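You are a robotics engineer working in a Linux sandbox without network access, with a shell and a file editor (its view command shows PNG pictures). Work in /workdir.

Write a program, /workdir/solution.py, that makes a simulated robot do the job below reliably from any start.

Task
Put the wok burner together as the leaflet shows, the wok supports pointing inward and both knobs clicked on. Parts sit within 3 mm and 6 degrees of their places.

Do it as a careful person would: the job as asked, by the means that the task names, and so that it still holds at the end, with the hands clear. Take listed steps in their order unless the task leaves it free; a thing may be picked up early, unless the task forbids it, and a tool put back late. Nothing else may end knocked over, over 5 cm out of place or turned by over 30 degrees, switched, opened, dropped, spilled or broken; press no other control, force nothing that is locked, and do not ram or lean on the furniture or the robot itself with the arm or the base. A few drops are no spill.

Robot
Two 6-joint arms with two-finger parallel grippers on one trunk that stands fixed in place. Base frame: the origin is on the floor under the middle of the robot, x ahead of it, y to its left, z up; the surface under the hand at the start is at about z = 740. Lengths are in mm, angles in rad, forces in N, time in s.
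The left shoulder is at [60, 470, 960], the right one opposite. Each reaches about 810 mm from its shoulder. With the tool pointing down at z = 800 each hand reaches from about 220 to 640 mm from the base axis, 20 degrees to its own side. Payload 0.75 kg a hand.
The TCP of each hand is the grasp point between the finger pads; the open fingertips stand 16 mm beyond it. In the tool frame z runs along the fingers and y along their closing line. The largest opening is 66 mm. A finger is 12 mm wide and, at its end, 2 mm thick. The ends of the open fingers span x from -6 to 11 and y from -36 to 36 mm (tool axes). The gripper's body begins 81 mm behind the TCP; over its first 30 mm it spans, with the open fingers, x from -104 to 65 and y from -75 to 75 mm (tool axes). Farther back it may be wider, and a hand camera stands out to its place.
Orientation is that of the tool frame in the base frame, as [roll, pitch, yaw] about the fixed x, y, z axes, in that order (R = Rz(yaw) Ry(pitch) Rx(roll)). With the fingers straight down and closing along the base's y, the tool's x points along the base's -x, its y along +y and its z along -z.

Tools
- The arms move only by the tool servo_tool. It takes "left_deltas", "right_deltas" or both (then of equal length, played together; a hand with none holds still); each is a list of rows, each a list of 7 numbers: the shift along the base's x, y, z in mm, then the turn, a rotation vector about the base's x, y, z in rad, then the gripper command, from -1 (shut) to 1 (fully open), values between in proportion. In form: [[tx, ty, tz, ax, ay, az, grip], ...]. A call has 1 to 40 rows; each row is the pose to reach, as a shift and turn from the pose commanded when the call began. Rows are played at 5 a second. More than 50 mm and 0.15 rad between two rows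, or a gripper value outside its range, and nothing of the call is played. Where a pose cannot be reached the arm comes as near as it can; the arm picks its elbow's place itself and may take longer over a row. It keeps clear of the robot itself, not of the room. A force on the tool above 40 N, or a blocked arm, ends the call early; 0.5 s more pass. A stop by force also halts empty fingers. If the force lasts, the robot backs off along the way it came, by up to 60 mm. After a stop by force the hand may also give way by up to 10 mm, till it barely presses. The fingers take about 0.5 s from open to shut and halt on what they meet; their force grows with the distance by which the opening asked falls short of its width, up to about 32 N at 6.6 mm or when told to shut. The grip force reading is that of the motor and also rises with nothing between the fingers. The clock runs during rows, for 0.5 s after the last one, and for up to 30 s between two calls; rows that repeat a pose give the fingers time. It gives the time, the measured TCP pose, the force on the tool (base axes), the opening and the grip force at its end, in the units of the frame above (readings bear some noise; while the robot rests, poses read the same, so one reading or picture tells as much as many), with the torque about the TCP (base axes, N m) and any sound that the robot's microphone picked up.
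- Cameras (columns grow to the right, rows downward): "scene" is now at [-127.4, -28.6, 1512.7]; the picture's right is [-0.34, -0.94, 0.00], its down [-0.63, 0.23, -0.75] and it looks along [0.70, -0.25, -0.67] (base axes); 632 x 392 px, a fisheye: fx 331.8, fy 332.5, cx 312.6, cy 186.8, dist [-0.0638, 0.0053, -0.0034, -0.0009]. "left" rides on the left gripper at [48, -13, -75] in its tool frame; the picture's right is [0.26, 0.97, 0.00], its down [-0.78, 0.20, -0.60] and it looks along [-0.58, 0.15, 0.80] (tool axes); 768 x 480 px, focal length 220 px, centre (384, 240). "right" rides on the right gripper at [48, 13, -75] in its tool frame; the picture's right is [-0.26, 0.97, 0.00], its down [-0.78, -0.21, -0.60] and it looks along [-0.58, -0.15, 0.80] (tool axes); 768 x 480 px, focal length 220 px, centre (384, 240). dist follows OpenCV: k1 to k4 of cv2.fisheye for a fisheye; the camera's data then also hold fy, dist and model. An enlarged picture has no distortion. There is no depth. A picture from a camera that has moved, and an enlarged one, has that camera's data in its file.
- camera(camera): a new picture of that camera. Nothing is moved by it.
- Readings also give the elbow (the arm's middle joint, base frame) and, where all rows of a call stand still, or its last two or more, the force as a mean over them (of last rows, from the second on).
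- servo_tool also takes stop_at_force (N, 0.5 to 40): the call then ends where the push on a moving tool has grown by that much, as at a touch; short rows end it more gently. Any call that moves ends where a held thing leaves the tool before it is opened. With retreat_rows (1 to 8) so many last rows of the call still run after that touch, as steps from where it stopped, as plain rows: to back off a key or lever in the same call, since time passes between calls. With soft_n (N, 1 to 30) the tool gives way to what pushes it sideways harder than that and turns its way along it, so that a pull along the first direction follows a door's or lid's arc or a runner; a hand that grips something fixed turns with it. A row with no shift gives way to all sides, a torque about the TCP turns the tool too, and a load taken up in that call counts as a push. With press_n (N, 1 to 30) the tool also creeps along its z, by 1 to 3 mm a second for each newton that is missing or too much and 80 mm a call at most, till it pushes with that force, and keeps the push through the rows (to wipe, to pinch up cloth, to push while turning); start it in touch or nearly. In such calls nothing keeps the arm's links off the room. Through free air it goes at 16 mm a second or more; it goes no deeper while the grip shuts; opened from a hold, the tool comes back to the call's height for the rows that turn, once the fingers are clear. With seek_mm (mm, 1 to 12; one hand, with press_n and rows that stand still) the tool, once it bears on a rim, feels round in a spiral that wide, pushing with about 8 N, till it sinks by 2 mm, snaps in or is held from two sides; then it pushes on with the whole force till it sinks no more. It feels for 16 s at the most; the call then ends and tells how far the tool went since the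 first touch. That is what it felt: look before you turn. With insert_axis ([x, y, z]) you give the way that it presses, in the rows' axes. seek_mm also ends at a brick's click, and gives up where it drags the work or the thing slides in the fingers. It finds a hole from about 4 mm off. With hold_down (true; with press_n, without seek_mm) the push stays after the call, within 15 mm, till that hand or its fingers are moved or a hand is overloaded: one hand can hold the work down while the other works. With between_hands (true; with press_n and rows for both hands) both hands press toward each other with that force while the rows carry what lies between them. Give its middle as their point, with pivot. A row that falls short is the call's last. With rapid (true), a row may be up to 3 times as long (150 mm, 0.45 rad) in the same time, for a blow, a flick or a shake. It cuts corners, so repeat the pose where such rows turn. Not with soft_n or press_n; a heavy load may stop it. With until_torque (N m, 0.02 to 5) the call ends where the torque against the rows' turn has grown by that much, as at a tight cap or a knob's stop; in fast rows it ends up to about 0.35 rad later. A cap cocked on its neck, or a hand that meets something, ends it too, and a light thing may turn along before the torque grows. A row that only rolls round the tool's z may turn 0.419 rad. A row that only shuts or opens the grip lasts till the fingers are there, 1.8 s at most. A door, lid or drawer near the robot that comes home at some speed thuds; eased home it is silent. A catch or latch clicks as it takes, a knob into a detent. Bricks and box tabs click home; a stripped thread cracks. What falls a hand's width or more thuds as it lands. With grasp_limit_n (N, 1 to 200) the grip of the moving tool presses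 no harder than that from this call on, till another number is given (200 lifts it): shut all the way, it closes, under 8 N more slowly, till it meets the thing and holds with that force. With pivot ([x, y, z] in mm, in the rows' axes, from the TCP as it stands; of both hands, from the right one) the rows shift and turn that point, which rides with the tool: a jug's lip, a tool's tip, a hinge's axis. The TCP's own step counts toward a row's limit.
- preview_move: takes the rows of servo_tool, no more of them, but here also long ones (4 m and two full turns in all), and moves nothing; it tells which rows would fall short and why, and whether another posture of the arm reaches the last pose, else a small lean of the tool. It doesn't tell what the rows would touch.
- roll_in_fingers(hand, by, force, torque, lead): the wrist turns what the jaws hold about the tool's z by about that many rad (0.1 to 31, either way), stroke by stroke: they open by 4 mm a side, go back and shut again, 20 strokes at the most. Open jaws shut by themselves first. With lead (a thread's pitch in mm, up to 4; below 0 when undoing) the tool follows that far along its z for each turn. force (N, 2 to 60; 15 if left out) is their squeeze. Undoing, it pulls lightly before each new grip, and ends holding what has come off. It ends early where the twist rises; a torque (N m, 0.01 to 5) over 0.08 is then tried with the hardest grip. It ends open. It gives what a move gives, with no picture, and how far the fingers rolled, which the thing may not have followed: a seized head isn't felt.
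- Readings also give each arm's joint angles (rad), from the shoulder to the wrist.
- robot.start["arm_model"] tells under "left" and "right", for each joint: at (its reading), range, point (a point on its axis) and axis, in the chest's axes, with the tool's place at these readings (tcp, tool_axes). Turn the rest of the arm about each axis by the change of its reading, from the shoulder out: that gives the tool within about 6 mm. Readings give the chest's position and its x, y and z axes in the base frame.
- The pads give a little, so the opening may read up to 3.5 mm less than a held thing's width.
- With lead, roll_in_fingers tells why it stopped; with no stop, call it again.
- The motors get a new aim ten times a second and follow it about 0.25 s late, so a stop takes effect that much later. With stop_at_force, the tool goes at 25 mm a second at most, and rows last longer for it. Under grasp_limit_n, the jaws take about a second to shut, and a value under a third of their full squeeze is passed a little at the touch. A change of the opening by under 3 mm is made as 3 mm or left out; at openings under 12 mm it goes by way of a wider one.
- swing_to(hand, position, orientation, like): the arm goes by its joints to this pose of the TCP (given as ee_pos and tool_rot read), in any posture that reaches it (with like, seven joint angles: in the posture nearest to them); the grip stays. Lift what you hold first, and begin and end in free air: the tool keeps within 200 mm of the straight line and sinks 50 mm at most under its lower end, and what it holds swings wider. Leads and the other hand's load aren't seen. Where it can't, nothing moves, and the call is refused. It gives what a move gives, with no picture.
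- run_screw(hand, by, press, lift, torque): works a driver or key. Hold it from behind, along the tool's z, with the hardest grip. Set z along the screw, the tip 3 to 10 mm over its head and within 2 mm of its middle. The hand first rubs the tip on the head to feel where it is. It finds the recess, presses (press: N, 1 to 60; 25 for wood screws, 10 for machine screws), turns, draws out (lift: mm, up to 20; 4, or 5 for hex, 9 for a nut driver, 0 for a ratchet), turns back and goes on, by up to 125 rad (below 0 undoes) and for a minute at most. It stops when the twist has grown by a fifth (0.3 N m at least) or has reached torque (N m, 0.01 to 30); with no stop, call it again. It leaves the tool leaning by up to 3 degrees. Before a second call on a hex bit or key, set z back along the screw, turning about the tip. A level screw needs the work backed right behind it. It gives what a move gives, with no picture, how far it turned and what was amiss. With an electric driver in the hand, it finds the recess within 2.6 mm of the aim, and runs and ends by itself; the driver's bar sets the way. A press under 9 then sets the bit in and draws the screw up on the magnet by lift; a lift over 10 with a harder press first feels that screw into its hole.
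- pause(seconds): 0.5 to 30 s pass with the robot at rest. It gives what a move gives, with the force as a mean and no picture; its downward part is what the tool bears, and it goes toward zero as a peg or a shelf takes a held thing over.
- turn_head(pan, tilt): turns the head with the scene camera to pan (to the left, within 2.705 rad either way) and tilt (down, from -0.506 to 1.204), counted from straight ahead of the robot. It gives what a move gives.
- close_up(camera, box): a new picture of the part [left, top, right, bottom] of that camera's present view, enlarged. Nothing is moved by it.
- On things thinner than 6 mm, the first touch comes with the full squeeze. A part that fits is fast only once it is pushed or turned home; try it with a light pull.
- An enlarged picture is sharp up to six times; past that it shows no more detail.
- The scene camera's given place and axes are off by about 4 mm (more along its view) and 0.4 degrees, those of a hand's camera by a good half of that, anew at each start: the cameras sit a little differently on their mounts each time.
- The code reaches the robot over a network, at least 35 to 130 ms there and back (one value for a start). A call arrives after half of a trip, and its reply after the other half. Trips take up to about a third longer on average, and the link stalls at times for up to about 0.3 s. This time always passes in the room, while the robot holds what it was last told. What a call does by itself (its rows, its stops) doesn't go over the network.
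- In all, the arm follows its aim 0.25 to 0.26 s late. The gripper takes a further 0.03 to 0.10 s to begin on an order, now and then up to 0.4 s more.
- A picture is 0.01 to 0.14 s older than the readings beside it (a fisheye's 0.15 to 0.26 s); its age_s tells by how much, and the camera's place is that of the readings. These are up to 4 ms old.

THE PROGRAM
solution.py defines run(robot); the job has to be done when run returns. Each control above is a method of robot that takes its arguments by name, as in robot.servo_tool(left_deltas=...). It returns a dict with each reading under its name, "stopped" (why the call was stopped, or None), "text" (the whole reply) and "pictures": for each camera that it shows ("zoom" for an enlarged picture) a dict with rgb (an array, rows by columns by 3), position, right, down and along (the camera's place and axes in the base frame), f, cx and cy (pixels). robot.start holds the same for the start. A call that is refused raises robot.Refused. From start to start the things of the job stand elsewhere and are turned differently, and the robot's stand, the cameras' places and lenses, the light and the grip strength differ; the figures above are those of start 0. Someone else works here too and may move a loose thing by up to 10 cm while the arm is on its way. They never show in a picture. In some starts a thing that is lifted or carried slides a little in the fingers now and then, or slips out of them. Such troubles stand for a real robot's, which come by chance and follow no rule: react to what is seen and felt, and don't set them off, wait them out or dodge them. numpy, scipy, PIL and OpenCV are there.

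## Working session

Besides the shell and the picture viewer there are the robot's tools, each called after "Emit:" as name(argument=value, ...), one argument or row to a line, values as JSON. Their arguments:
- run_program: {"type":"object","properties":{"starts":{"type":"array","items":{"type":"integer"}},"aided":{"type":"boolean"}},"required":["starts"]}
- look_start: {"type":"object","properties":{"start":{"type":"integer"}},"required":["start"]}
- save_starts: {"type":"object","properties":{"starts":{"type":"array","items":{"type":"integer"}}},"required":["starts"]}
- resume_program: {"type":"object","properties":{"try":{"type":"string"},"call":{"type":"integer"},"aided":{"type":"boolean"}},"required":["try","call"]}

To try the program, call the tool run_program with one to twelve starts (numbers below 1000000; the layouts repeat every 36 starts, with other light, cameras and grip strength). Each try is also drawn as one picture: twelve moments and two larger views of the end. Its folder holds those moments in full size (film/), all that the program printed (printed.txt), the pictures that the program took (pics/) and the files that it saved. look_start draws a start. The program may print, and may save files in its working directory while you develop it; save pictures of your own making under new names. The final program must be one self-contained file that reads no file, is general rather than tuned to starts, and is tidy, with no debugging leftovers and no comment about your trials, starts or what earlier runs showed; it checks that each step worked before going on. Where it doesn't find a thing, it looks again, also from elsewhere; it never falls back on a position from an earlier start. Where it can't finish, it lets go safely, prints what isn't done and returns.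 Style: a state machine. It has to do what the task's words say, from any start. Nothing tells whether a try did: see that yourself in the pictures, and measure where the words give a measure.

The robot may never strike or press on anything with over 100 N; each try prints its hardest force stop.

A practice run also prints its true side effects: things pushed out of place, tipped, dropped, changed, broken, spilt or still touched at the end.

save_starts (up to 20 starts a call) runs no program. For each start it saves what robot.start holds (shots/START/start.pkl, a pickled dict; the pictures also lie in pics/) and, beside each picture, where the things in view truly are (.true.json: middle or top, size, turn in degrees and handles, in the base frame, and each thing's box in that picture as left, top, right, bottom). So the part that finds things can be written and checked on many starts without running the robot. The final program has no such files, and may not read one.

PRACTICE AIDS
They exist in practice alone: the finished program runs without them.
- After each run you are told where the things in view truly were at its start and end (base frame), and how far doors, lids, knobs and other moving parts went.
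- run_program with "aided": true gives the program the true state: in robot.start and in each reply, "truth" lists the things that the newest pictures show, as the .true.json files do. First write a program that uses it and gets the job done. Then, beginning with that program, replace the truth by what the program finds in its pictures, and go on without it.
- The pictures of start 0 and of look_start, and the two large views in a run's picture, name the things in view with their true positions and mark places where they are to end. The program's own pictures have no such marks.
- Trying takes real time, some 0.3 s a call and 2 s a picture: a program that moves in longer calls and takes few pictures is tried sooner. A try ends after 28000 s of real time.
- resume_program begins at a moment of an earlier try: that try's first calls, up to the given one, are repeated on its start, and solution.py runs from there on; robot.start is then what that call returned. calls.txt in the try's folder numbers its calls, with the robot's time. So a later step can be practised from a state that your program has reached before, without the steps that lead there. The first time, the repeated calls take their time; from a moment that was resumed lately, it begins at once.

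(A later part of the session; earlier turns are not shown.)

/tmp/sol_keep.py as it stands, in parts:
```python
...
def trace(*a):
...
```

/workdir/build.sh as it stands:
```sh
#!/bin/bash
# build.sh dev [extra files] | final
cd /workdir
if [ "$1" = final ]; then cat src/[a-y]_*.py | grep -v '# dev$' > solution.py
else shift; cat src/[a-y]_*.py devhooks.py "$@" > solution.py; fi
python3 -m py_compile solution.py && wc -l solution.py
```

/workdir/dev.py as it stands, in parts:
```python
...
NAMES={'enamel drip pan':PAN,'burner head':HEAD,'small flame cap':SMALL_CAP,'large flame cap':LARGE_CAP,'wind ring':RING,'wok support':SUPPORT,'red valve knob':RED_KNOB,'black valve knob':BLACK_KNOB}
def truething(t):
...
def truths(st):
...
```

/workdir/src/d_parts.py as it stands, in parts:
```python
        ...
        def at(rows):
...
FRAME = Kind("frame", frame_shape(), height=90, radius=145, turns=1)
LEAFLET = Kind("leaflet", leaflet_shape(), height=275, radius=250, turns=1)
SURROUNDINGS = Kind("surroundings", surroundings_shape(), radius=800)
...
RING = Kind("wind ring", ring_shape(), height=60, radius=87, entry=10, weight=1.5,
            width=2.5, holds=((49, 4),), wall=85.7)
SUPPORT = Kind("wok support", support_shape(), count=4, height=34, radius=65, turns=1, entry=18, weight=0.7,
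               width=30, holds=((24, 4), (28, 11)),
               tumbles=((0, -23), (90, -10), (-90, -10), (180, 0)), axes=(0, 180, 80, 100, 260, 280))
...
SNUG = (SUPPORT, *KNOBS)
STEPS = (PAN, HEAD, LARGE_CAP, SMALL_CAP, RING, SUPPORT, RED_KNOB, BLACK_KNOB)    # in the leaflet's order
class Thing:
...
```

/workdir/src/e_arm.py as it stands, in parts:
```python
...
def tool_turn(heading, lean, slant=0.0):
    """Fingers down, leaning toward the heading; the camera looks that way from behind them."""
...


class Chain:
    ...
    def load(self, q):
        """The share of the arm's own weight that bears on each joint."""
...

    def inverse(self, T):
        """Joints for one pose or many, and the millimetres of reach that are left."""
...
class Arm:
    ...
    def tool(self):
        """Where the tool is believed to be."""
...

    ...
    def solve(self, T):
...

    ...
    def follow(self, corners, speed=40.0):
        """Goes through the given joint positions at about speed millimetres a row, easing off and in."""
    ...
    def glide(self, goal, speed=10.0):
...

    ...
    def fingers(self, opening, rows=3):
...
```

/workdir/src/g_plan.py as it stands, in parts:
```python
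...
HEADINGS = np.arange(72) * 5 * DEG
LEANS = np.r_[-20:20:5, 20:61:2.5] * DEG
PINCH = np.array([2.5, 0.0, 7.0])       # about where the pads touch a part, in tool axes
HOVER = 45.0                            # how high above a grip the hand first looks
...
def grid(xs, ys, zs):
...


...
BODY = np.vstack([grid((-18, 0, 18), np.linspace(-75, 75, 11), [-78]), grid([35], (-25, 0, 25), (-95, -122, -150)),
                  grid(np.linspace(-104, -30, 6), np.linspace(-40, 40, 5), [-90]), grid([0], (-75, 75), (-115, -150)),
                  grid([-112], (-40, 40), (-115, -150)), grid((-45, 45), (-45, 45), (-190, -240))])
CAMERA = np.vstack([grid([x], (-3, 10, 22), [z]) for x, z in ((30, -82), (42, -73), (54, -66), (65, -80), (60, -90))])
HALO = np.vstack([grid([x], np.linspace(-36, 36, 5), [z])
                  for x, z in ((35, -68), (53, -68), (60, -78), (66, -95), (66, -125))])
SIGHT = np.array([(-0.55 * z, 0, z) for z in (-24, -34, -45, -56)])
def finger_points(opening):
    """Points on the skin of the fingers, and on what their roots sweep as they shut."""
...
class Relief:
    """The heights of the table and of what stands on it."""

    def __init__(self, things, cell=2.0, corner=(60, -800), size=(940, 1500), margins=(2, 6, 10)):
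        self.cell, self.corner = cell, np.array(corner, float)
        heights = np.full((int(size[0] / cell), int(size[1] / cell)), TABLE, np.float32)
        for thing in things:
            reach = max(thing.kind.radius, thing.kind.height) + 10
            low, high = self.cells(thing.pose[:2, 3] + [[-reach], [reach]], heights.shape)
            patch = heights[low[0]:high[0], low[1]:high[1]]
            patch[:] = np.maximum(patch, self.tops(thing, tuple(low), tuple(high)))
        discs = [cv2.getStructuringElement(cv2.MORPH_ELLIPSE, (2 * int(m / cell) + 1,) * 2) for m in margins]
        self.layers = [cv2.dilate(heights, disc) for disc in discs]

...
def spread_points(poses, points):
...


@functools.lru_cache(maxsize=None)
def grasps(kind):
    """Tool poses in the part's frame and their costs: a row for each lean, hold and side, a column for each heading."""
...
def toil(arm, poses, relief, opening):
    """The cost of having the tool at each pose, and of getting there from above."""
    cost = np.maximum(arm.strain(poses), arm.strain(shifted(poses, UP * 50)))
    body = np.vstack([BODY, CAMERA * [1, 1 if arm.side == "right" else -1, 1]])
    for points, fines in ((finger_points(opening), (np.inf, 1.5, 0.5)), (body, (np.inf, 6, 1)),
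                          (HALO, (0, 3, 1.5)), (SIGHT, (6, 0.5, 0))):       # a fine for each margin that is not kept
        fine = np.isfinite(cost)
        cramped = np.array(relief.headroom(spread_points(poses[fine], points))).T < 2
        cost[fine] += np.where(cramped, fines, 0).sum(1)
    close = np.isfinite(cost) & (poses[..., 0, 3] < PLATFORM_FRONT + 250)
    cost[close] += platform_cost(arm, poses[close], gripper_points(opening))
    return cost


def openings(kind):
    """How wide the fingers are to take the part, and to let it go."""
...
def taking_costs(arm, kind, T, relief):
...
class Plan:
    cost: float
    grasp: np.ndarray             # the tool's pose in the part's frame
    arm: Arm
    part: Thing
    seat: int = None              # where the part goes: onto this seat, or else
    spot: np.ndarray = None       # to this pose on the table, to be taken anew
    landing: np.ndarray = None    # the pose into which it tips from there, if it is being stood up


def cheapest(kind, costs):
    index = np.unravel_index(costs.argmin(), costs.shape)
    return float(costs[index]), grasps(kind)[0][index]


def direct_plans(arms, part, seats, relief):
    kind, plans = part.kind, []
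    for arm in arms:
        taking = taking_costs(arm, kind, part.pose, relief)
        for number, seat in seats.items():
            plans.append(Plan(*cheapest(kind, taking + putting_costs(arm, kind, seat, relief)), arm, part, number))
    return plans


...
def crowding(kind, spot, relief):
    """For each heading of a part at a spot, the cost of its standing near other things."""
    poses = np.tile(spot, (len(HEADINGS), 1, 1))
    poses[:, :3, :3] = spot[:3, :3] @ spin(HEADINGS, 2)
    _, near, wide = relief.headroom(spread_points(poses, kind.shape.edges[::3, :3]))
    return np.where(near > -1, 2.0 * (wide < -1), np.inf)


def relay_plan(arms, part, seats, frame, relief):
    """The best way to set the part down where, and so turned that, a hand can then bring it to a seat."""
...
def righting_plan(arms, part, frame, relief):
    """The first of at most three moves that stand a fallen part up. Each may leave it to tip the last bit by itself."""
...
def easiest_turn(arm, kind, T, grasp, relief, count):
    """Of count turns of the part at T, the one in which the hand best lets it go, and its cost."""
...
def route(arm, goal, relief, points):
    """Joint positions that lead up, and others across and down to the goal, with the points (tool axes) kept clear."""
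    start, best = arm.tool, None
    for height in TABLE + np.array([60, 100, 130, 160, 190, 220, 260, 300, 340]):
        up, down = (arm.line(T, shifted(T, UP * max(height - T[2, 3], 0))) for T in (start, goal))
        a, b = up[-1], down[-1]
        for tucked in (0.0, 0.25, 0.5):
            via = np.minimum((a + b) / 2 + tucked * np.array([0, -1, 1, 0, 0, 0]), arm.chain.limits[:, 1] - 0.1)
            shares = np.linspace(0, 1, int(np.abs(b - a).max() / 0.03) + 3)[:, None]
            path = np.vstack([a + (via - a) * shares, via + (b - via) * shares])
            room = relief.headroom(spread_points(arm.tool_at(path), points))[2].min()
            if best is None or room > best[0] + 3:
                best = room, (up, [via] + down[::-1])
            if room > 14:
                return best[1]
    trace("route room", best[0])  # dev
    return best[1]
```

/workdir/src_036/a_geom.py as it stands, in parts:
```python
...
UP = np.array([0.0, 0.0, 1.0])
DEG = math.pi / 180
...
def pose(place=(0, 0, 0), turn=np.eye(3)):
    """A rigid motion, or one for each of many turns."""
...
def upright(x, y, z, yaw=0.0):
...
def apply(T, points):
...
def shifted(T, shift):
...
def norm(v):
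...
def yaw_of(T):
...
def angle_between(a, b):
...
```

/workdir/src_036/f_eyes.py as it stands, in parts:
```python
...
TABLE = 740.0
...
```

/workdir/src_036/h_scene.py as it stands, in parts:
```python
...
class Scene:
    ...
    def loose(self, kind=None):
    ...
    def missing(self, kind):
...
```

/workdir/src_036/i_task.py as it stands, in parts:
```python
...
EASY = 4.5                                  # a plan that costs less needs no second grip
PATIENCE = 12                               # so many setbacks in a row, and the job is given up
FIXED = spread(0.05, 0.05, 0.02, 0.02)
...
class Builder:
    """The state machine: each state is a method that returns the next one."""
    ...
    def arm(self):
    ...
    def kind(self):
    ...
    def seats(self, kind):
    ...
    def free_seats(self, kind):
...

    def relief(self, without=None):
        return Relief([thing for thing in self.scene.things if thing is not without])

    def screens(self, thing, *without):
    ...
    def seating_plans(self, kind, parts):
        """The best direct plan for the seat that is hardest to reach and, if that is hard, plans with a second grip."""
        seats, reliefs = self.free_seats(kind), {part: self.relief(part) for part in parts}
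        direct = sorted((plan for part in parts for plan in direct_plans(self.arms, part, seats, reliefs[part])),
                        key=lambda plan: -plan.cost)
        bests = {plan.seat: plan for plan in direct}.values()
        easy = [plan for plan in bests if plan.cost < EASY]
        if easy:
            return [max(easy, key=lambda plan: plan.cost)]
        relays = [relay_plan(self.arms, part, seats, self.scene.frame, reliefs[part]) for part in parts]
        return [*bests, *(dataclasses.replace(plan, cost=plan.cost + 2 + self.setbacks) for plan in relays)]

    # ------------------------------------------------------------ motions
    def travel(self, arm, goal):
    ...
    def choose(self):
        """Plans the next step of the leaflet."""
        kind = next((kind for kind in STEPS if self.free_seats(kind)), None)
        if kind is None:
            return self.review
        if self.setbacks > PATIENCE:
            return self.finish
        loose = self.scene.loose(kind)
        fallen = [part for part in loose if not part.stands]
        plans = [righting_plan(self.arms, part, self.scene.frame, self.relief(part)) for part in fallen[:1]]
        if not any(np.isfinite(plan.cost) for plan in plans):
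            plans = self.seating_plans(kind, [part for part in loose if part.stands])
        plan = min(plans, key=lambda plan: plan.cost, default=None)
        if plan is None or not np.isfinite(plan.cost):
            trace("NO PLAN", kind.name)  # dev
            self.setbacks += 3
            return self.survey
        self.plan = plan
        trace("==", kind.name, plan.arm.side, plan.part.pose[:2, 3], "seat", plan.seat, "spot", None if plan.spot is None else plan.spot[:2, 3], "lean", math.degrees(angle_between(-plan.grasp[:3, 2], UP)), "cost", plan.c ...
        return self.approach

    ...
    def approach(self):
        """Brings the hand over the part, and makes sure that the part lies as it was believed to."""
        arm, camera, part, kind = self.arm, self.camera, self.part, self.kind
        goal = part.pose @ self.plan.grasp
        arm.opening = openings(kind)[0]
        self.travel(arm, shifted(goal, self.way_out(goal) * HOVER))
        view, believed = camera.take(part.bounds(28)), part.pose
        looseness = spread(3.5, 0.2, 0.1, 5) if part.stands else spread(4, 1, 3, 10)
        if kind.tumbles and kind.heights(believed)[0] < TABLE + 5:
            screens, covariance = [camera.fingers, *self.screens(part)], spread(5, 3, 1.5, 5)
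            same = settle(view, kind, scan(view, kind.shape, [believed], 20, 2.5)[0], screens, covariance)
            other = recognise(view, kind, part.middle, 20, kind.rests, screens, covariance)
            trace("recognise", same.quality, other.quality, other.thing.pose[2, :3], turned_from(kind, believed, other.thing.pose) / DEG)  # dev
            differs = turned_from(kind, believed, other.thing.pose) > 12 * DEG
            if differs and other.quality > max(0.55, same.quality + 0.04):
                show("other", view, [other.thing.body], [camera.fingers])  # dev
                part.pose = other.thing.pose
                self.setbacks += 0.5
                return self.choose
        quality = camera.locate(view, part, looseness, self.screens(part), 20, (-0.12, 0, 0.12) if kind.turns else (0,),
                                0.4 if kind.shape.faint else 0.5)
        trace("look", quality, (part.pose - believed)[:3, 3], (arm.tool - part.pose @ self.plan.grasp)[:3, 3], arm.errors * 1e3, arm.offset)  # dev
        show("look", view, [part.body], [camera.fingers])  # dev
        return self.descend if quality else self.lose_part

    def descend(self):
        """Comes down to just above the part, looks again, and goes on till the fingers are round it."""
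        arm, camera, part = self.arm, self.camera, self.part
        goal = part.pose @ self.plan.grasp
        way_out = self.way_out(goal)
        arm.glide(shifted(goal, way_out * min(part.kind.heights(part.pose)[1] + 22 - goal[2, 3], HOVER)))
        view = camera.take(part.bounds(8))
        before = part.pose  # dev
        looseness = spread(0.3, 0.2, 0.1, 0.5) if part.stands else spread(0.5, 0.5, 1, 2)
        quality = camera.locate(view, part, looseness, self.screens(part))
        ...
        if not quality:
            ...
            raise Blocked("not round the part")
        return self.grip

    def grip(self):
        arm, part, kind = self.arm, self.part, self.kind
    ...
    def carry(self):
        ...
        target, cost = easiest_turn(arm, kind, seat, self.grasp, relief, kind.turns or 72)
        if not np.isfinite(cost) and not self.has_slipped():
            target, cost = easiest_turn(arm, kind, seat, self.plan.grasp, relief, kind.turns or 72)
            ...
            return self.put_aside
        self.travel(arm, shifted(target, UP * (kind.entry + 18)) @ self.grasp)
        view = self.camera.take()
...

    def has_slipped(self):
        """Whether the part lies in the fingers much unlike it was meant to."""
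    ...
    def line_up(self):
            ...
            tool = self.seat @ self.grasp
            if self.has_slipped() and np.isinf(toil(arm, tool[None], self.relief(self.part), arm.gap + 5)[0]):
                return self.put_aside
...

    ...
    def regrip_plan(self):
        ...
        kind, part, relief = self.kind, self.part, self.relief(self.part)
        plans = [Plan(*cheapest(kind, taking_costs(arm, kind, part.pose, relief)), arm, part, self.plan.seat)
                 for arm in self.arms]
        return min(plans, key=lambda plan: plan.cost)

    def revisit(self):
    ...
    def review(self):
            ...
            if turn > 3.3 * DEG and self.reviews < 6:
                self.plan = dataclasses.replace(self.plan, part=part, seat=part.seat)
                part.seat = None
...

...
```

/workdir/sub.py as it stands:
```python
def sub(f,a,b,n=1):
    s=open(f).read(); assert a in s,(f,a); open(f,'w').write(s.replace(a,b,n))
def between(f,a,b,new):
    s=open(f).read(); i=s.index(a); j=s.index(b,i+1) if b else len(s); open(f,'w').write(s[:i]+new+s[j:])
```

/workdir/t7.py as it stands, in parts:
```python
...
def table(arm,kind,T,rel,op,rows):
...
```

```bash
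cd /workdir && cat > ed.py <<'E'
from sub import *
g='src/g_plan.py'
sub(g,'margins=(2, 6, 10)):','margins=(2, 4, 6, 10)):')
between(g,'    body = np.vstack([BODY, CAMERA * [1','    close = np.isfinite(cost)','''    fingers = finger_points(opening)
    body = np.vstack([fingers[fingers[:, 2] < -40], BODY, CAMERA * [1, 1 if arm.side == "right" else -1, 1]])
    needs = ((fingers[fingers[:, 2] > -40], 2, (np.inf, 0, 1.5, 0.5)), (body, (2, 4, 5, 6), (np.inf, 5, 2.5, 1)),
             (HALO, 2, (0, 0, 3, 1.5)), (SIGHT, 2, (6, 0, 0.5, 0)))
    for points, headroom, fines in needs:             # the headroom that each margin asks for, and the fine for less
        free = np.isfinite(cost)
        cramped = np.array(relief.headroom(spread_points(poses[free], points))).T < headroom
        cost[free] += np.where(cramped, fines, 0).sum(1)
''')
sub(g,'    _, near, wide = relief.headroom(spread_points(poses, kind.shape.edges[::3, :3]))','    near, wide = relief.headroom(spread_points(poses, kind.shape.edges[::3, :3]))[-2:]')
sub(g,'points))[2].min()','points))[-1].min()')
sub(g,'grid([x], (-3, 10, 22), [z])','grid([x], (-3, 5, 14, 22), [z])')
E
python3 ed.py && grep -n "headroom\|layers" src/*.py && python3 t47.py | cut -c1-110
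```

```text
src/g_plan.py:54:        self.layers = [cv2.dilate(heights, disc) for disc in discs]
src/g_plan.py:69:    def headroom(self, points):
src/g_plan.py:71:        i, j = np.moveaxis(self.cells(points[..., :2], self.layers[0].shape), -1, 0)
src/g_plan.py:72:        return [(points[..., 2] - layer[i, j]).min(-1) for layer in self.layers]
src/g_plan.py:92:        touch, near = own.headroom(spread_points(G, gripper_points(kind.width + 5)) + UP * TABLE)
src/g_plan.py:111:    for points, headroom, fines in needs:             # the headroom that each margin asks for, and the fine for less
src/g_plan.py:113:        cramped = np.array(relief.headroom(spread_points(poses[free], points))).T < headroom
src/g_plan.py:169:    bare = cv2.distanceTransform((relief.layers[0] < TABLE + 0.5).astype(np.uint8), cv2.DIST_L2, 5) * relief.cell
src/g_plan.py:183:    near, wide = relief.headroom(spread_points(poses, kind.shape.edges[::3, :3]))[-2:]
src/g_plan.py:293:            room = relief.headroom(spread_points(arm.tool_at(path), points))[-1].min()
src/i_task.py:665:        drop = self.relief(self.part).headroom(apply(self.held, self.kind.shape.edges[:, :3]))[0]
28 0 0 4  | h2 l30.0 hd25 c25.0 cl1.1 | h2 l27.5 hd25 c26.5 cl2.2 | h2 l25.0 hd30 c31.3 cl0.3
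28 2 0 2  | h2 l27.5 hd25 c27.2 cl2.2 | h2 l27.5 hd20 c28.6 cl2.6
28 -2 0 4  | h2 l30.0 hd25 c24.9 cl1.1 | h2 l27.5 hd25 c26.0 cl2.2 | h1 l25.0 hd25 c30.5 cl1.4
28 0 2 3  | h2 l30.0 hd25 c25.2 cl1.1 | h2 l27.5 hd25 c27.1 cl2.2 | h2 l25.0 hd30 c35.3 cl0.3
28 0 -2 4  | h2 l30.0 hd20 c25.2 cl0.8 | h2 l27.5 hd20 c27.1 cl2.6 | h1 l25.0 hd25 c31.5 cl1.4
28 4 0 1  | h2 l27.5 hd20 c30.4 cl2.6
28 -4 0 5  | h1 l27.5 hd25 c22.6 cl0.8 | h2 l30.0 hd25 c24.8 cl1.1 | h2 l27.5 hd25 c25.6 cl2.2
28 0 4 1  | h2 l27.5 hd25 c27.7 cl2.2
28 0 -4 4  | h2 l30.0 hd20 c25.1 cl0.8 | h2 l27.5 hd20 c26.5 cl2.6 | h2 l25.0 hd20 c29.9 cl1.6
28 3 3 0 
28 -3 -3 7  | h1 l27.5 hd20 c23.0 cl0.8 | h2 l30.0 hd25 c24.7 cl1.1 | h1 l25.0 hd25 c25.3 cl1.4
30 0 0 14  | h1 l27.5 hd25 c12.0 cl4.9 | h0 l35.0 hd25 c14.1 cl3.1 | h0 l32.5 hd25 c14.3 cl2.0
30 2 0 17  | h1 l27.5 hd20 c13.5 cl2.1 | h0 l35.0 hd25 c14.2 cl3.1 | h0 l35.0 hd20 c14.2 cl0.2
30 -2 0 9  | h0 l32.5 hd25 c14.1 cl2.0 | h1 l27.5 hd25 c16.4 cl4.9 | h0 l27.5 hd25 c17.7 cl2.1
30 0 2 12  | h1 l27.5 hd25 c12.5 cl4.9 | h0 l35.0 hd25 c14.2 cl3.1 | h0 l35.0 hd20 c14.2 cl0.2
30 0 -2 10  | h0 l35.0 hd25 c14.1 cl3.1 | h1 l30.0 hd25 c15.2 cl2.9 | h1 l27.5 hd25 c16.6 cl4.9
30 4 0 20  | h1 l30.0 hd20 c11.2 cl0.1 | h1 l27.5 hd20 c12.1 cl2.1 | h2 l30.0 hd20 c14.2 cl-0.3
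30 -4 0 6  | h0 l27.5 hd25 c16.8 cl2.1 | h0 l27.5 hd20 c17.4 cl2.8 | h2 l27.5 hd30 c18.8 cl-1.0
30 0 4 13  | h1 l27.5 hd25 c10.5 cl4.9 | h1 l30.0 hd25 c10.5 cl2.9 | h2 l27.5 hd25 c13.2 cl4.8
30 0 -4 6  | h1 l27.5 hd25 c16.3 cl4.9 | h0 l27.5 hd20 c18.2 cl2.8 | h2 l27.5 hd25 c19.2 cl4.8
30 3 3 20  | h1 l27.5 hd20 c13.9 cl2.1 | h2 l30.0 hd25 c14.0 cl2.5 | h1 l27.5 hd25 c14.3 cl4.9
30 -3 -3 5  | h0 l30.0 hd25 c14.5 cl-0.5 | h0 l27.5 hd25 c16.5 cl2.1 | h1 l25.0 hd25 c18.7 cl5.0
23 0 0 58  | h1 l50.0 hd320 c9.5 cl8.3 | h1 l52.5 hd310 c10.1 cl8.3 | h1 l50.0 hd315 c10.3 cl8.3
23 2 0 48  | h1 l52.5 hd315 c12.0 cl8.3 | h2 l50.0 hd320 c12.0 cl11.9 | h2 l50.0 hd315 c12.1 cl11.9
23 -2 0 61  | h1 l50.0 hd320 c8.7 cl8.3 | h1 l50.0 hd315 c8.8 cl8.3 | h1 l52.5 hd310 c9.1 cl8.3
23 0 2 61  | h1 l50.0 hd320 c8.8 cl8.3 | h1 l50.0 hd315 c8.8 cl8.3 | h1 l50.0 hd325 c8.9 cl8.3
23 0 -2 49  | h2 l50.0 hd320 c12.0 cl11.9 | h1 l50.0 hd320 c12.0 cl8.3 | h2 l50.0 hd315 c12.0 cl11.9
23 4 0 40  | h2 l52.5 hd325 c13.5 cl11.9 | h1 l52.5 hd315 c13.8 cl8.3 | h2 l50.0 hd320 c13.9 cl11.9
23 -4 0 74  | h1 l50.0 hd320 c8.2 cl8.3 | h1 l50.0 hd315 c8.3 cl8.3 | h1 l50.0 hd310 c8.5 cl8.3
23 0 4 68  | h1 l50.0 hd320 c8.4 cl8.3 | h1 l50.0 hd315 c8.4 cl8.3 | h1 l50.0 hd325 c8.4 cl8.3
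23 0 -4 40  | h2 l52.5 hd310 c13.2 cl11.9 | h1 l52.5 hd315 c13.2 cl8.3 | h2 l50.0 hd315 c13.8 cl11.9
23 3 3 49  | h1 l50.0 hd320 c10.1 cl8.3 | h1 l52.5 hd310 c10.9 cl8.3 | h1 l50.0 hd315 c11.0 cl8.3
23 -3 -3 51  | h1 l52.5 hd310 c9.5 cl8.3 | h1 l50.0 hd315 c9.7 cl8.3 | h1 l50.0 hd320 c10.2 cl8.3
```

```bash
cd /workdir && cat > ed.py <<'E'
from sub import *
g='src/g_plan.py'
sub(g,'margins=(2, 4, 6, 10)):','margins=(0, 2, 4, 6, 10)):')
between(g,'    needs = ((fingers','    for points, headroom, fines','''    needs = ((fingers[fingers[:, 2] > -40], 2, (np.inf, 10, 0, 1.5, 0.5)),
             (body, (-1, 2, 4, 5, 6), (np.inf, 8, 4, 2.5, 1)), (HALO, 2, (0, 0, 0, 3, 1.5)), (SIGHT, 2, (0, 4, 0, 0.5, 0)))
''')
sub(g,'(relief.layers[0] < TABLE + 0.5)','(relief.layers[1] < TABLE + 0.5)')
i='src/i_task.py'
sub(i,'PATIENCE = 12 ','HARD = 10.0                                 # a part that has slipped is not put on at a greater cost\nPATIENCE = 12 ')
between(i,'        if not np.isfinite(cost) and not self.has_slipped():','        self.travel(arm, shifted(target','''        if cost > HARD and not self.has_slipped():
            target, cost = easiest_turn(arm, kind, seat, self.plan.grasp, relief, kind.turns or 72)
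        trace("carry cost", cost)  # dev
        if np.isinf(cost) or cost > HARD and self.has_slipped():
            return self.put_aside
''')
sub(i,'if self.has_slipped() and np.isinf(toil(arm, tool[None], self.relief(self.part), arm.gap + 5)[0]):','if self.has_slipped() and toil(arm, tool[None], self.relief(self.part), arm.gap + 5)[0] > HARD:')
E
python3 ed.py && python3 t47.py | cut -c1-110 | head -22; ls runs | sed 's/.*_start//' | sort -n | uniq | tr '\n' ' '
```

```text
28 0 0 12  | h2 l30.0 hd25 c22.0 cl1.1 | h2 l27.5 hd25 c23.5 cl2.2 | h1 l30.0 hd25 c26.9 cl0.3
28 2 0 11  | h2 l27.5 hd25 c24.2 cl2.2 | h2 l27.5 hd20 c25.6 cl2.6 | h1 l27.5 hd25 c29.5 cl0.8
28 -2 0 15  | h2 l30.0 hd25 c21.9 cl1.1 | h2 l27.5 hd25 c23.0 cl2.2 | h1 l30.0 hd25 c26.7 cl0.3
28 0 2 13  | h2 l30.0 hd25 c22.2 cl1.1 | h2 l27.5 hd25 c24.1 cl2.2 | h1 l30.0 hd25 c27.1 cl0.3
28 0 -2 20  | h2 l30.0 hd20 c22.2 cl0.8 | h2 l27.5 hd20 c24.1 cl2.6 | h0 l32.5 hd20 c26.1 cl-0.5
28 4 0 13  | h2 l27.5 hd20 c27.4 cl2.6 | h1 l42.5 hd25 c28.2 cl-1.7 | h1 l27.5 hd30 c29.5 cl-1.2
28 -4 0 15  | h1 l27.5 hd25 c19.6 cl0.8 | h2 l30.0 hd25 c21.8 cl1.1 | h2 l27.5 hd25 c22.6 cl2.2
28 0 4 11  | h2 l27.5 hd25 c24.7 cl2.2 | h1 l30.0 hd25 c27.3 cl0.3 | h1 l27.5 hd30 c29.1 cl-1.2
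28 0 -4 17  | h2 l30.0 hd20 c22.1 cl0.8 | h2 l27.5 hd20 c23.5 cl2.6 | h1 l30.0 hd20 c26.9 cl0.4
28 3 3 12  | h1 l30.0 hd20 c28.8 cl0.4 | h2 l32.5 hd25 c29.8 cl0.1 | h1 l27.5 hd30 c30.1 cl-1.2
28 -3 -3 18  | h1 l27.5 hd20 c20.0 cl0.8 | h2 l30.0 hd25 c21.7 cl1.1 | h1 l25.0 hd25 c22.3 cl1.4
30 0 0 27  | h1 l27.5 hd25 c12.0 cl4.9 | h0 l35.0 hd25 c13.1 cl3.1 | h0 l32.5 hd25 c13.3 cl2.0
30 2 0 31  | h0 l35.0 hd25 c13.2 cl3.1 | h0 l35.0 hd20 c13.2 cl0.2 | h1 l27.5 hd20 c13.5 cl2.1
30 -2 0 27  | h0 l32.5 hd25 c13.1 cl2.0 | h1 l27.5 hd25 c15.4 cl4.9 | h0 l27.5 hd25 c16.7 cl2.1
30 0 2 28  | h1 l27.5 hd25 c12.5 cl4.9 | h0 l35.0 hd25 c13.2 cl3.1 | h0 l35.0 hd20 c13.2 cl0.2
30 0 -2 25  | h0 l35.0 hd25 c13.1 cl3.1 | h1 l30.0 hd25 c14.2 cl2.9 | h1 l27.5 hd25 c15.6 cl4.9
30 4 0 37  | h1 l30.0 hd20 c11.2 cl0.1 | h1 l27.5 hd20 c12.1 cl2.1 | h0 l35.0 hd20 c13.3 cl0.2
30 -4 0 20  | h0 l27.5 hd25 c15.8 cl2.1 | h0 l27.5 hd20 c16.4 cl2.8 | h2 l27.5 hd30 c17.8 cl-1.0
30 0 4 41  | h1 l27.5 hd25 c10.5 cl4.9 | h1 l30.0 hd25 c10.5 cl2.9 | h0 l35.0 hd25 c13.2 cl3.1
30 0 -4 18  | h1 l27.5 hd25 c15.3 cl4.9 | h0 l27.5 hd20 c17.2 cl2.8 | h2 l27.5 hd25 c18.2 cl4.8
30 3 3 34  | h0 l37.5 hd20 c13.5 cl-0.8 | h0 l37.5 hd25 c13.5 cl0.3 | h1 l35.0 hd25 c13.9 cl-0.7
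30 -3 -3 17  | h0 l30.0 hd25 c13.5 cl-0.5 | h0 l27.5 hd25 c15.5 cl2.1 | h1 l25.0 hd25 c17.7 cl5.0
0 1 2 3 4 5 6 7 8 9 10 11 12 13 14 15 16 17 18 19 20 21 22 23 24 25 26 27 28 29 30 31 36 37 38 39 40 41 42 43 44 45 46 47 48 49 50 51 52 53 54 55 72 73 74 75 76 77 78 79 80 81 82 83 84 85 86 87 88 89 90 91 108 109 110 111 112 113 114 115 116 117 118 119 120 121 122 123 124 125 126 127 
```

```bash
cd /workdir && cat > ed.py <<'E'
from sub import *
g='src/g_plan.py'
sub(g,'''if it is being stood up
''','''if it is being stood up
    swivel: float = 0.0           # or the angle through which it is pushed round where it stands
''')
sub(g,'''def cheapest(kind, costs):''','''def easiest(plans):
    return min(plans, key=lambda plan: plan.cost, default=Plan(np.inf, None, None, None))


def cheapest(kind, costs):''')
sub(g,'''def direct_plans(arms, part, seats, relief):''','''def least_taking_cost(arms, kind, T, relief):
    return min(taking_costs(arm, kind, T, relief).min() for arm in arms)


def direct_plans(arms, part, seats, relief):''')
sub(g,'''@functools.lru_cache(maxsize=None)
def odd_grasps(kind):''','''def swivel_plan(arms, part, relief):
    """A push of the shut fingers on a support's arm, which turns that out of the way of a grip round the hub."""
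    kind, plans, crowded = part.kind, [], crowding(part.kind, part.pose, relief)
    swerve, lean = (angles.ravel() for angles in np.meshgrid(np.arange(-60, 61, 5) * DEG, LEANS[LEANS >= 0]))
    for sense, count in itertools.product((-1, 1), (7, 10, 13)):
        G = pose(turn=tool_turn(swerve - sense * math.pi / 2, lean))
        G[:, :3, 3] = (-48, 14 * sense, 24) - G[:, :3, :3] @ [0, 0, 16]
        angle = sense * HEADINGS[count]
        after = least_taking_cost(arms, kind, part.pose @ upright(0, 0, 0, sense * HEADINGS[count - 1]), relief)
        after += crowded[sense * np.arange(1, count)].max() + 8
        for arm in arms:
            ends = [toil(arm, part.pose @ upright(0, 0, 0, yaw) @ G, relief, 0) for yaw in (0, angle / 2, angle)]
            costs = np.max(ends, 0) + swerve ** 2 + lean ** 2 + after
            plans.append(Plan(float(costs.min()), G[costs.argmin()], arm, part, swivel=angle))
    return easiest(plans)


@functools.lru_cache(maxsize=None)
def odd_grasps(kind):''')
i='src/i_task.py'
sub(i,'''        return [*bests, *(dataclasses.replace(plan, cost=plan.cost + 2 + self.setbacks) for plan in relays)]
''','''        plans = [*bests, *(dataclasses.replace(plan, cost=plan.cost + 2 + self.setbacks) for plan in relays)]
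        if kind is SUPPORT and easiest(plans).cost > HARD:
            plans += [swivel_plan(self.arms, part, reliefs[part]) for part in parts]
        return plans

    def rescue_plans(self):
        """Plans to bring out the parts that the ring and the supports would wall in."""
        walls, frame = [Thing(kind, seat) for kind in (RING, SUPPORT) for seat in self.seats(kind)], self.scene.frame
        for part in self.scene.loose():
            if part.kind in SNUG and part.stands and norm(part.middle - frame.middle) < 300:
                now, later = (least_taking_cost(self.arms, part.kind, part.pose, self.relief(part, added))
                              for added in ([], walls))
                if later > now + 7:
                    yield relay_plan(self.arms, part, self.free_seats(part.kind), frame, self.relief(part))
''')
sub(i,'''    def relief(self, without=None):
        return Relief([thing for thing in self.scene.things if thing is not without])
''','''    def relief(self, without=None, added=()):
        return Relief([thing for thing in (*self.scene.things, *added) if thing is not without])
''')
between(i,'        plans = [righting_plan(self.arms, part, self.scene.frame','            trace("NO PLAN"','''        plan = easiest(righting_plan(self.arms, part, self.scene.frame, self.relief(part)) for part in fallen[:1])
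        if np.isinf(plan.cost) and kind in (RING, SUPPORT) and self.setbacks < 4:
            plan = easiest(self.rescue_plans())
        if np.isinf(plan.cost):
            plan = easiest(self.seating_plans(kind, [part for part in loose if part.stands]))
        if np.isinf(plan.cost):
''')
sub(i,'''"cost", plan.cost)  # dev
        return self.approach''','''"cost", plan.cost, plan.part.kind.name, "swivel", plan.swivel / DEG, "height", apply(plan.grasp, PINCH)[2], "heading", yaw_of(plan.part.pose @ plan.grasp @ np.diag([-1, 1, -1, 1])) / DEG)  # dev
        return self.approach''')
sub(i,'''        arm.opening = openings(kind)[0]
        self.travel(arm, shifted(goal, self.way_out''','''        arm.opening = 0.0 if self.plan.swivel else openings(kind)[0]
        self.travel(arm, shifted(goal, self.way_out''')
sub(i,'''        return self.grip

''','''        return self.swivel if self.plan.swivel else self.grip

    def swivel(self):
        """Pushes a support round on the table. How far it has followed is then looked at."""
        arm, part = self.arm, self.part
        poses = [part.pose @ upright(0, 0, 0, yaw) for yaw in np.linspace(0, self.plan.swivel, 12)]
        arm.follow([arm.solve(T @ self.plan.grasp) for T in poses[1:] + poses[-2:-1]], 6.0)
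        part.pose = poses[-2]
        arm.glide(shifted(arm.tool, UP * HOVER))
        self.setbacks += 1
        return self.survey

''')
sub(i,'''        plans = [Plan(*cheapest(kind, taking_costs(arm, kind, part.pose, relief)), arm, part, self.plan.seat)
                 for arm in self.arms]
        return min(plans, key=lambda plan: plan.cost)
''','''        return easiest(Plan(*cheapest(kind, taking_costs(arm, kind, part.pose, relief)), arm, part, self.plan.seat)
                       for arm in self.arms)
''')
sub(i,'self.plan = dataclasses.replace(self.plan, part=part, seat=part.seat)','self.plan = dataclasses.replace(self.plan, part=part, seat=part.seat)')
E
python3 ed.py && cat > t13.py <<'E'
# offline planner: whole sequence with relays; t13.py START[:x,y] ...
from dev import *
FR={0:(456,-95),1:(406,-145),2:(406,-145),3:(506,-45),4:(406,-45),5:(406,-95),6:(456,-95),7:(456,-95),8:(456,5),9:(506,5),10:(456,-95),11:(506,-45),12:(456,5),13:(556,-95),14:(406,-45),15:(456,-145),16:(506,-95),17:(406,-145),18:(406,-145),19:(406,-45),20:(506,-145),21:(456,-145),22:(506,-95),23:(456,-145),24:(406,-95),25:(406,-95),26:(456,-45),27:(556,-145),28:(456,5),29:(506,55),30:(506,-95),31:(456,5)}
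class R: pass
def metric(a,T,kind): return a.chain.load(a.chain.inverse(T)[0])[1]+kind.weight*norm(T[:2,3]-a.chain.shoulder[:2])/3000
def trace(*a): pass
for a in sys.argv[1:]:
    st=int(a.split(':')[0]); to=np.array(eval(a.split(':')[1]) if ':' in a else FR[st],float); d=np.r_[to-FR[st],0]
    r=R(); r.start=pickle.load(open(f'shots/{st}/start.pkl','rb')); b=Builder(r); t0=time.time(); S=b.scene
    S.parts=[truething(t) for t in truths(st) if t['name'] in NAMES]; F=upright(*to,740)
    for p in S.parts: p.pose=shifted(p.pose,d)
    S.frame,S.leaflet,S.room=Thing(FRAME,F),Thing(LEAFLET,F@upright(260,0,0)),Thing(SURROUNDINGS,F)
    line=[]
    for k in STEPS:
        while S.missing(k)>0:
            n,T=list(b.free_seats(k).items())[-1]; p=Thing(k,T); p.seat=n; S.parts.append(p)
    for n in range(40):
        t1=time.time(); nxt=b.choose()
        if nxt!=b.approach:
            if nxt!=b.review: line.append('FAIL '+str([(p.kind.name,p.pose[:2,3]) for p in S.loose()][:4]))
            break
        pl=b.plan; p=pl.part; kind=p.kind
        if pl.cost>4.5 or pl.seat is None: line.append('%s/%s%.0f:%.1f@%.0f,%.0f'%(kind.name.split()[-1][:4],pl.arm.side[0],angle_between(-pl.grasp[:3,2],UP)/DEG,pl.cost,*p.pose[:2,3])+('' if pl.spot is None else '>%.0f,%.0f(%.0fs)'%(*pl.spot[:2,3],time.time()-t1))+(' SWIVEL%.0f'%(pl.swivel/DEG) if pl.swivel else ''))
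        if pl.swivel: p.pose=p.pose@upright(0,0,0,pl.swivel*.9); b.setbacks+=1
        elif pl.seat is None: p.pose=pl.spot; b.setbacks+=.5
        else: p.pose,p.seat=b.seats(kind)[pl.seat],pl.seat; b.setbacks=0
    print(a,F[:2,3].round().astype(int),'%.0fs'%(time.time()-t0),' '.join(line),flush=True)
E
(python3 t13.py 23 28 $(seq 0 2 22) 24 26 > /tmp/a.txt & python3 t13.py 27 30 $(seq 1 2 21) 25 29 31 > /tmp/b.txt; wait); cat /tmp/a.txt /tmp/b.txt | sort -n
```

```text
Traceback (most recent call last):
  File "/workdir/t13.py", line 18, in <module>
    t1=time.time(); nxt=b.choose()
                        ~~~~~~~~^^
  File "/workdir/src/i_task.py", line 294, in choose
    trace("==", kind.name, plan.arm.side, plan.part.pose[:2, 3], "seat", plan.seat, "spot", None if plan.spot is None else plan.spot[:2, 3], "lean", math.degrees(angle_between(-plan.grasp[:3, 2], UP)), "cost", plan.cost, plan.part.kind.name, "swivel", plan.swivel / DEG, "height", apply(plan.grasp, PINCH)[2], "heading", yaw_of(plan.part.pose @ plan.grasp @ np.diag([-1, 1, -1, 1])) / DEG)  # dev
    ^^^^^
NameError: name 'trace' is not defined. Did you forget to import 'trace'?
Traceback (most recent call last):
  File "/workdir/t13.py", line 18, in <module>
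    t1=time.time(); nxt=b.choose()
                        ~~~~~~~~^^
  File "/workdir/src/i_task.py", line 294, in choose
    trace("==", kind.name, plan.arm.side, plan.part.pose[:2, 3], "seat", plan.seat, "spot", None if plan.spot is None else plan.spot[:2, 3], "lean", math.degrees(angle_between(-plan.grasp[:3, 2], UP)), "cost", plan.cost, plan.part.kind.name, "swivel", plan.swivel / DEG, "height", apply(plan.grasp, PINCH)[2], "heading", yaw_of(plan.part.pose @ plan.grasp @ np.diag([-1, 1, -1, 1])) / DEG)  # dev
    ^^^^^
NameError: name 'trace' is not defined. Did you forget to import 'trace'?
```

```bash
cd /workdir && sed -i 's/^def trace(\*a): pass/import dev; dev.trace=lambda *a: None/' t13.py && (python3 t13.py 23 28 $(seq 0 2 22) 24 26 > /tmp/a.txt & python3 t13.py 27 30 $(seq 1 2 21) 25 29 31 > /tmp/b.txt; wait); cat /tmp/a.txt /tmp/b.txt | sort -n
```

```text
Still running in the background as job /tmp/bash_jobs.1000/235e378416db (pid 14621).
```

```bash
cat /tmp/a.txt /tmp/b.txt | sort -n
```

```text
0 [456 -95] 37s head/l10:3.9@332,133>316,45(4s) supp/l25:5.6@681,249>316,5(8s)
1 [ 406 -145] 44s ring/l10:2.0@478,110>298,75(6s) supp/l5:4.0@395,265>286,55(8s)
2 [ 406 -145] 57s supp/l10:4.0@576,256>346,35(18s) supp/l5:4.5@328,340>326,35(7s) knob/l5:2.6@259,194>286,55(10s)
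3 [506 -45] 38s head/l10:4.6@412,225>326,55(6s) supp/l55:7.4@378,362
4 [406 -45] 29s 
5 [406 -95] 37s head/l5:3.8@279,147>266,45(5s) supp/l5:4.5@503,290>286,45(6s)
6 [456 -95] 38s cap/r20:4.9@621,-143 supp/l5:4.6@295,315>276,-15(7s)
7 [456 -95] 39s head/l5:3.8@331,190>276,5(4s) cap/r45:5.0@760,-344 supp/l33:6.5@674,214>336,85(6s)
8 [456   5] 18s 
9 [506   5] 35s supp/r40:5.4@497,-412
10 [456 -95] 47s head/l10:3.9@355,107>316,45(6s) supp/l10:4.2@511,288>276,-55(11s)
11 [506 -45] 41s head/l10:4.6@441,148>326,55(6s) supp/l55:6.9@459,413
12 [456   5] 45s supp/l50:6.0@731,398
14 [406 -45] 93s 
23 [ 456 -145] 88s head/l25:4.4@500,68>276,-45(8s) ring/l25:6.2@673,200>488,55(9s) supp/l5:4.1@359,219>296,-45(13s) knob/l50:12.4@614,-11>316,55(8s)
27 [ 556 -145] 92s head/l10:4.0@423,54>376,15(7s) ring/l28:14.9@646,139>528,55(5s) ring/r45:11.5@528,55>628,-465(4s) supp/l10:4.2@632,316>376,-5(20s) supp/l38:11.3@722,313 SWIVEL50 supp/l35:6.6@722,313>376,-85(6s) knob/l5:2.2@440,227>376,-5(8s)
28 [456   5] 53s cap/r30:22.3@603,-59
30 [506 -95] 65s head/l10:3.9@357,141>326,25(4s) cap/r35:14.1@656,-137 ring/l10:2.3@532,158>358,105(7s) supp/l0:6.8@379,363>366,85(7s)
```

```bash
cd /workdir && ./build.sh dev && cat tr.sh odd.sh
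```

```text
2339 solution.py
#!/bin/bash
# compact trace: one line per part
for r in "$@"; do echo; echo -n "#### $r"; grep -v -E "assembly|  frame|  head|  crown|sighting|^roll call|^lower |^at grasp|^push" runs/$r/trace.txt | sed -E 's/ +/ /g; s/\[ /[/g; s/ \]/]/g' | awk '
/^==/{printf "\n%s", $0; next}
/^mount/{printf " m%s", $2; next}
/^calibrate/{printf " %s", $3; next}
/^look around/{printf " | around"; next}
/^look/{printf " L%s", $2; if($2<0.5) printf "%s",$NF; next}
/^ hold/{if($2<0.55) printf " h%s%s",$2,$NF; next}
/^recognise/{next}
/^carry/{printf " c%s", $3; next}
/^line up/{printf " ^"; next}
/^lowered/{printf " v%s,%s,%s", $2,$3,$4; next}
/^placed/{printf " P%s %s,%s,%s %s", $2,$3,$4,$5,$NF; next}
{printf " | %s", substr($0,1,200)}' | tr -d '[]' | sed 's/ spot None//; s/ 0\./ ./g; s/L0\./L./g; s/h0\./h./g'; done; echo
#!/bin/bash
# only the lines with something unusual
./tr.sh "$@" | awk '/^####/{print substr($0,1,110); next} {n=gsub(/\^/,"^"); if (n>4 || /DROP|LOST|BLOCK|ASIDE|NOT SEATED|NO PLAN|GIVE|route room| h\.[0-4]| L\.[0-5]|P0\.[0-4]|centre|thud|HEAD/ || $0 ~ /cost ([5-9]|[1-9][0-9])\./) print substr($0,1,'${W:-420}')}' | sed -E 's/ \|  searched [.0-9]+ [.0-9]+//g; s/( \| around)+/ | around+/g; s/ \(the readings are from after the stop\)//g; s/; the commanded pose is now the measured one//g'
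```

Emit:
run_program(
  starts=[23,27,28,30],
)

```text
start 23: the program ran to its end; ended at 1021 s after 594 calls; force stops 0; side effects: none; picture: runs/039_start23/film.png
truly, at the start (base frame, mm): enamel drip pan middle [581.0, -356.0, 749.0], turned 173.0 degrees; burner head middle [500.0, 68.0, 767.0], turned -179.0 degrees; small flame cap middle [452.0, -360.0, 752.0], turned -104.0 degrees; small flame cap middle [419.0, -440.0, 752.0], turned 90.0 degrees; small flame cap middle [303.0, -456.0, 752.0], turned 121.0 degrees; small flame cap middle [546.0, -620.0, 752.0], turned 113.0 degrees; small flame cap middle [283.0, -183.0, 752.0], turned 96.0 degrees; small flame cap middle [475.0, -552.0, 752.0], turned -176.0 degrees; large flame cap middle [366.0, -444.0, 752.0], turned -149.0 degrees; wind ring middle [673.0, 200.0, 770.0], turned 82.0 degrees; wok support middle [343.0, -601.0, 757.0], turned 27.0 degrees; wok support middle [645.0, -516.0, 757.0], turned 67.0 degrees; wok support middle [349.0, 242.0, 757.0], turned -67.0 degrees; wok support middle [488.0, 223.0, 757.0], turned 25.0 degrees; red valve knob middle [614.0, -11.0, 751.0], turned 45.0 degrees; black valve knob middle [363.0, 63.0, 751.0], turned 69.0 degrees
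truly, at the end (base frame, mm): enamel drip pan middle [456.0, -144.0, 773.0], turned -157.0 degrees; burner head middle [456.0, -145.0, 794.0], turned 90.0 degrees; small flame cap middle [496.0, -168.0, 818.0], turned -115.0 degrees; small flame cap middle [456.0, -191.0, 818.0], turned 141.0 degrees; small flame cap middle [416.0, -168.0, 818.0], turned 171.0 degrees; small flame cap middle [497.0, -123.0, 818.0], turned -112.0 degrees; small flame cap middle [456.0, -99.0, 818.0], turned 117.0 degrees; small flame cap middle [417.0, -122.0, 818.0], turned -170.0 degrees; large flame cap middle [457.0, -146.0, 818.0], turned -112.0 degrees; wind ring middle [457.0, -146.0, 794.0], turned 33.0 degrees; wok support middle [383.0, -218.0, 827.0], turned -135.0 degrees; wok support middle [529.0, -72.0, 827.0], turned 45.0 degrees; wok support middle [529.0, -218.0, 827.0], turned -45.0 degrees; wok support middle [383.0, -73.0, 827.0], turned 135.0 degrees; red valve knob middle [332.0, -111.0, 782.0], turned -124.0 degrees; black valve knob middle [332.0, -179.0, 782.0], turned -1.0 degrees

start 27: the program ran to its end; ended at 1108 s after 636 calls; force stops 0; side effects: none; picture: runs/039_start27/film.png
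truly, at the start (base frame, mm): enamel drip pan middle [598.0, -363.0, 749.0], turned -87.0 degrees; burner head middle [423.0, 54.0, 767.0], turned -107.0 degrees; small flame cap middle [439.0, -362.0, 752.0], turned -161.0 degrees; small flame cap middle [400.0, -427.0, 752.0], turned -110.0 degrees; small flame cap middle [383.0, -530.0, 752.0], turned -134.0 degrees; small flame cap middle [668.0, -534.0, 752.0], turned -94.0 degrees; small flame cap middle [597.0, -484.0, 752.0], turned 133.0 degrees; small flame cap middle [446.0, -519.0, 752.0], turned 161.0 degrees; large flame cap middle [484.0, -582.0, 752.0], turned 46.0 degrees; wind ring middle [646.0, 139.0, 770.0], turned 0.0 degrees; wok support middle [596.0, -591.0, 757.0], turned -154.0 degrees; wok support middle [398.0, -614.0, 757.0], turned 89.0 degrees; wok support middle [712.0, 291.0, 757.0], turned 65.0 degrees; wok support middle [614.0, 299.0, 757.0], turned 44.0 degrees; red valve knob middle [457.0, 155.0, 751.0], turned 92.0 degrees; black valve knob middle [440.0, 227.0, 751.0], turned 110.0 degrees
truly, at the end (base frame, mm): enamel drip pan middle [557.0, -145.0, 773.0], turned -42.0 degrees; burner head middle [556.0, -145.0, 794.0], turned -150.0 degrees; small flame cap middle [556.0, -99.0, 818.0], turned 169.0 degrees; small flame cap middle [556.0, -191.0, 818.0], turned -154.0 degrees; small flame cap middle [517.0, -168.0, 819.0], turned -169.0 degrees; small flame cap middle [596.0, -168.0, 818.0], turned -86.0 degrees; small flame cap middle [596.0, -122.0, 818.0], turned -124.0 degrees; small flame cap middle [517.0, -122.0, 819.0], turned 121.0 degrees; large flame cap middle [556.0, -146.0, 818.0], turned 36.0 degrees; wind ring middle [555.0, -145.0, 794.0],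 turned -55.0 degrees; wok support middle [628.0, -217.0, 827.0], turned -45.0 degrees; wok support middle [483.0, -72.0, 827.0], turned 135.0 degrees; wok support middle [483.0, -218.0, 827.0], turned -135.0 degrees; wok support middle [629.0, -72.0, 827.0], turned 45.0 degrees; red valve knob middle [432.0, -111.0, 782.0], turned -167.0 degrees; black valve knob middle [432.0, -179.0, 782.0], turned 44.0 degrees

start 28: the program ran to its end; ended at 983 s after 547 calls; force stops 0; side effects: none; picture: runs/039_start28/film.png
truly, at the start (base frame, mm): enamel drip pan middle [555.0, -203.0, 749.0], turned -88.0 degrees; burner head middle [347.0, 246.0, 767.0], turned 124.0 degrees; small flame cap middle [353.0, -290.0, 752.0], turned 79.0 degrees; small flame cap middle [286.0, 10.0, 752.0], turned -22.0 degrees; small flame cap middle [287.0, 59.0, 752.0], turned 167.0 degrees; small flame cap middle [603.0, -59.0, 752.0], turned 58.0 degrees; small flame cap middle [521.0, -494.0, 752.0], turned 12.0 degrees; small flame cap middle [335.0, -189.0, 752.0], turned -105.0 degrees; large flame cap middle [370.0, -406.0, 752.0], turned -113.0 degrees; wind ring middle [541.0, 235.0, 770.0], turned -87.0 degrees; wok support middle [390.0, -209.0, 757.0], turned -76.0 degrees; wok support middle [549.0, -374.0, 757.0], turned -72.0 degrees; wok support middle [703.0, 328.0, 757.0], turned -164.0 degrees; wok support middle [562.0, 487.0, 757.0], turned -139.0 degrees; red valve knob middle [549.0, 409.0, 751.0], turned 178.0 degrees; black valve knob middle [405.0, 400.0, 751.0], turned -113.0 degrees
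truly, at the end (base frame, mm): enamel drip pan middle [457.0, 5.0, 773.0], turned -68.0 degrees; burner head middle [456.0, 6.0, 794.0], turned 31.0 degrees; small flame cap middle [457.0, -40.0, 818.0], turned 23.0 degrees; small flame cap middle [454.0, 52.0, 818.0], turned -70.0 degrees; small flame cap middle [416.0, -18.0, 819.0], turned 149.0 degrees; small flame cap middle [415.0, 28.0, 818.0], turned 44.0 degrees; small flame cap middle [495.0, 30.0, 818.0], turned 127.0 degrees; small flame cap middle [496.0, -16.0, 818.0], turned -15.0 degrees; large flame cap middle [456.0, 6.0, 818.0], turned -161.0 degrees; wind ring middle [455.0, 5.0, 794.0], turned -125.0 degrees; wok support middle [383.0, -68.0, 827.0], turned -135.0 degrees; wok support middle [529.0, -68.0, 827.0], turned -45.0 degrees; wok support middle [383.0, 77.0, 827.0], turned 135.0 degrees; wok support middle [529.0, 77.0, 827.0], turned 48.0 degrees; red valve knob middle [332.0, 39.0, 782.0], turned -166.0 degrees; black valve knob middle [332.0, -29.0, 782.0], turned -173.0 degrees

start 30: the program ran to its end; ended at 991 s after 595 calls; force stops 0; side effects: none; picture: runs/039_start30/film.png
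truly, at the start (base frame, mm): enamel drip pan middle [571.0, -345.0, 749.0], turned -7.0 degrees; burner head middle [357.0, 141.0, 767.0], turned -68.0 degrees; small flame cap middle [447.0, -460.0, 752.0], turned 74.0 degrees; small flame cap middle [394.0, -529.0, 752.0], turned 30.0 degrees; small flame cap middle [316.0, -87.0, 752.0], turned -26.0 degrees; small flame cap middle [656.0, -137.0, 752.0], turned -74.0 degrees; small flame cap middle [322.0, -183.0, 752.0], turned -138.0 degrees; small flame cap middle [370.0, -373.0, 752.0], turned -89.0 degrees; large flame cap middle [381.0, -442.0, 752.0], turned -44.0 degrees; wind ring middle [532.0, 158.0, 770.0], turned -93.0 degrees; wok support middle [430.0, -272.0, 757.0], turned -134.0 degrees; wok support middle [712.0, -372.0, 757.0], turned 122.0 degrees; wok support middle [361.0, 257.0, 757.0], turned 17.0 degrees; wok support middle [361.0, 379.0, 757.0], turned -41.0 degrees; red valve knob middle [559.0, 332.0, 751.0], turned 2.0 degrees; black valve knob middle [651.0, 353.0, 751.0], turned -127.0 degrees
truly, at the end (base frame, mm): enamel drip pan middle [507.0, -95.0, 773.0], turned 33.0 degrees; burner head middle [506.0, -95.0, 794.0], turned -90.0 degrees; small flame cap middle [506.0, -50.0, 818.0], turned 54.0 degrees; small flame cap middle [467.0, -72.0, 818.0], turned -74.0 degrees; small flame cap middle [545.0, -72.0, 818.0], turned 11.0 degrees; small flame cap middle [466.0, -118.0, 818.0], turned -93.0 degrees; small flame cap middle [546.0, -118.0, 818.0], turned 106.0 degrees; small flame cap middle [506.0, -141.0, 818.0], turned -55.0 degrees; large flame cap middle [506.0, -95.0, 818.0], turned -108.0 degrees; wind ring middle [504.0, -95.0, 794.0], turned -84.0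 degrees; wok support middle [579.0, -168.0, 827.0], turned -45.0 degrees; wok support middle [434.0, -168.0, 827.0], turned -136.0 degrees; wok support middle [433.0, -23.0, 827.0], turned 135.0 degrees; wok support middle [579.0, -22.0, 827.0], turned 45.0 degrees; red valve knob middle [382.0, -61.0, 782.0], turned -67.0 degrees; black valve knob middle [382.0, -129.0, 782.0], turned 149.0 degrees
```

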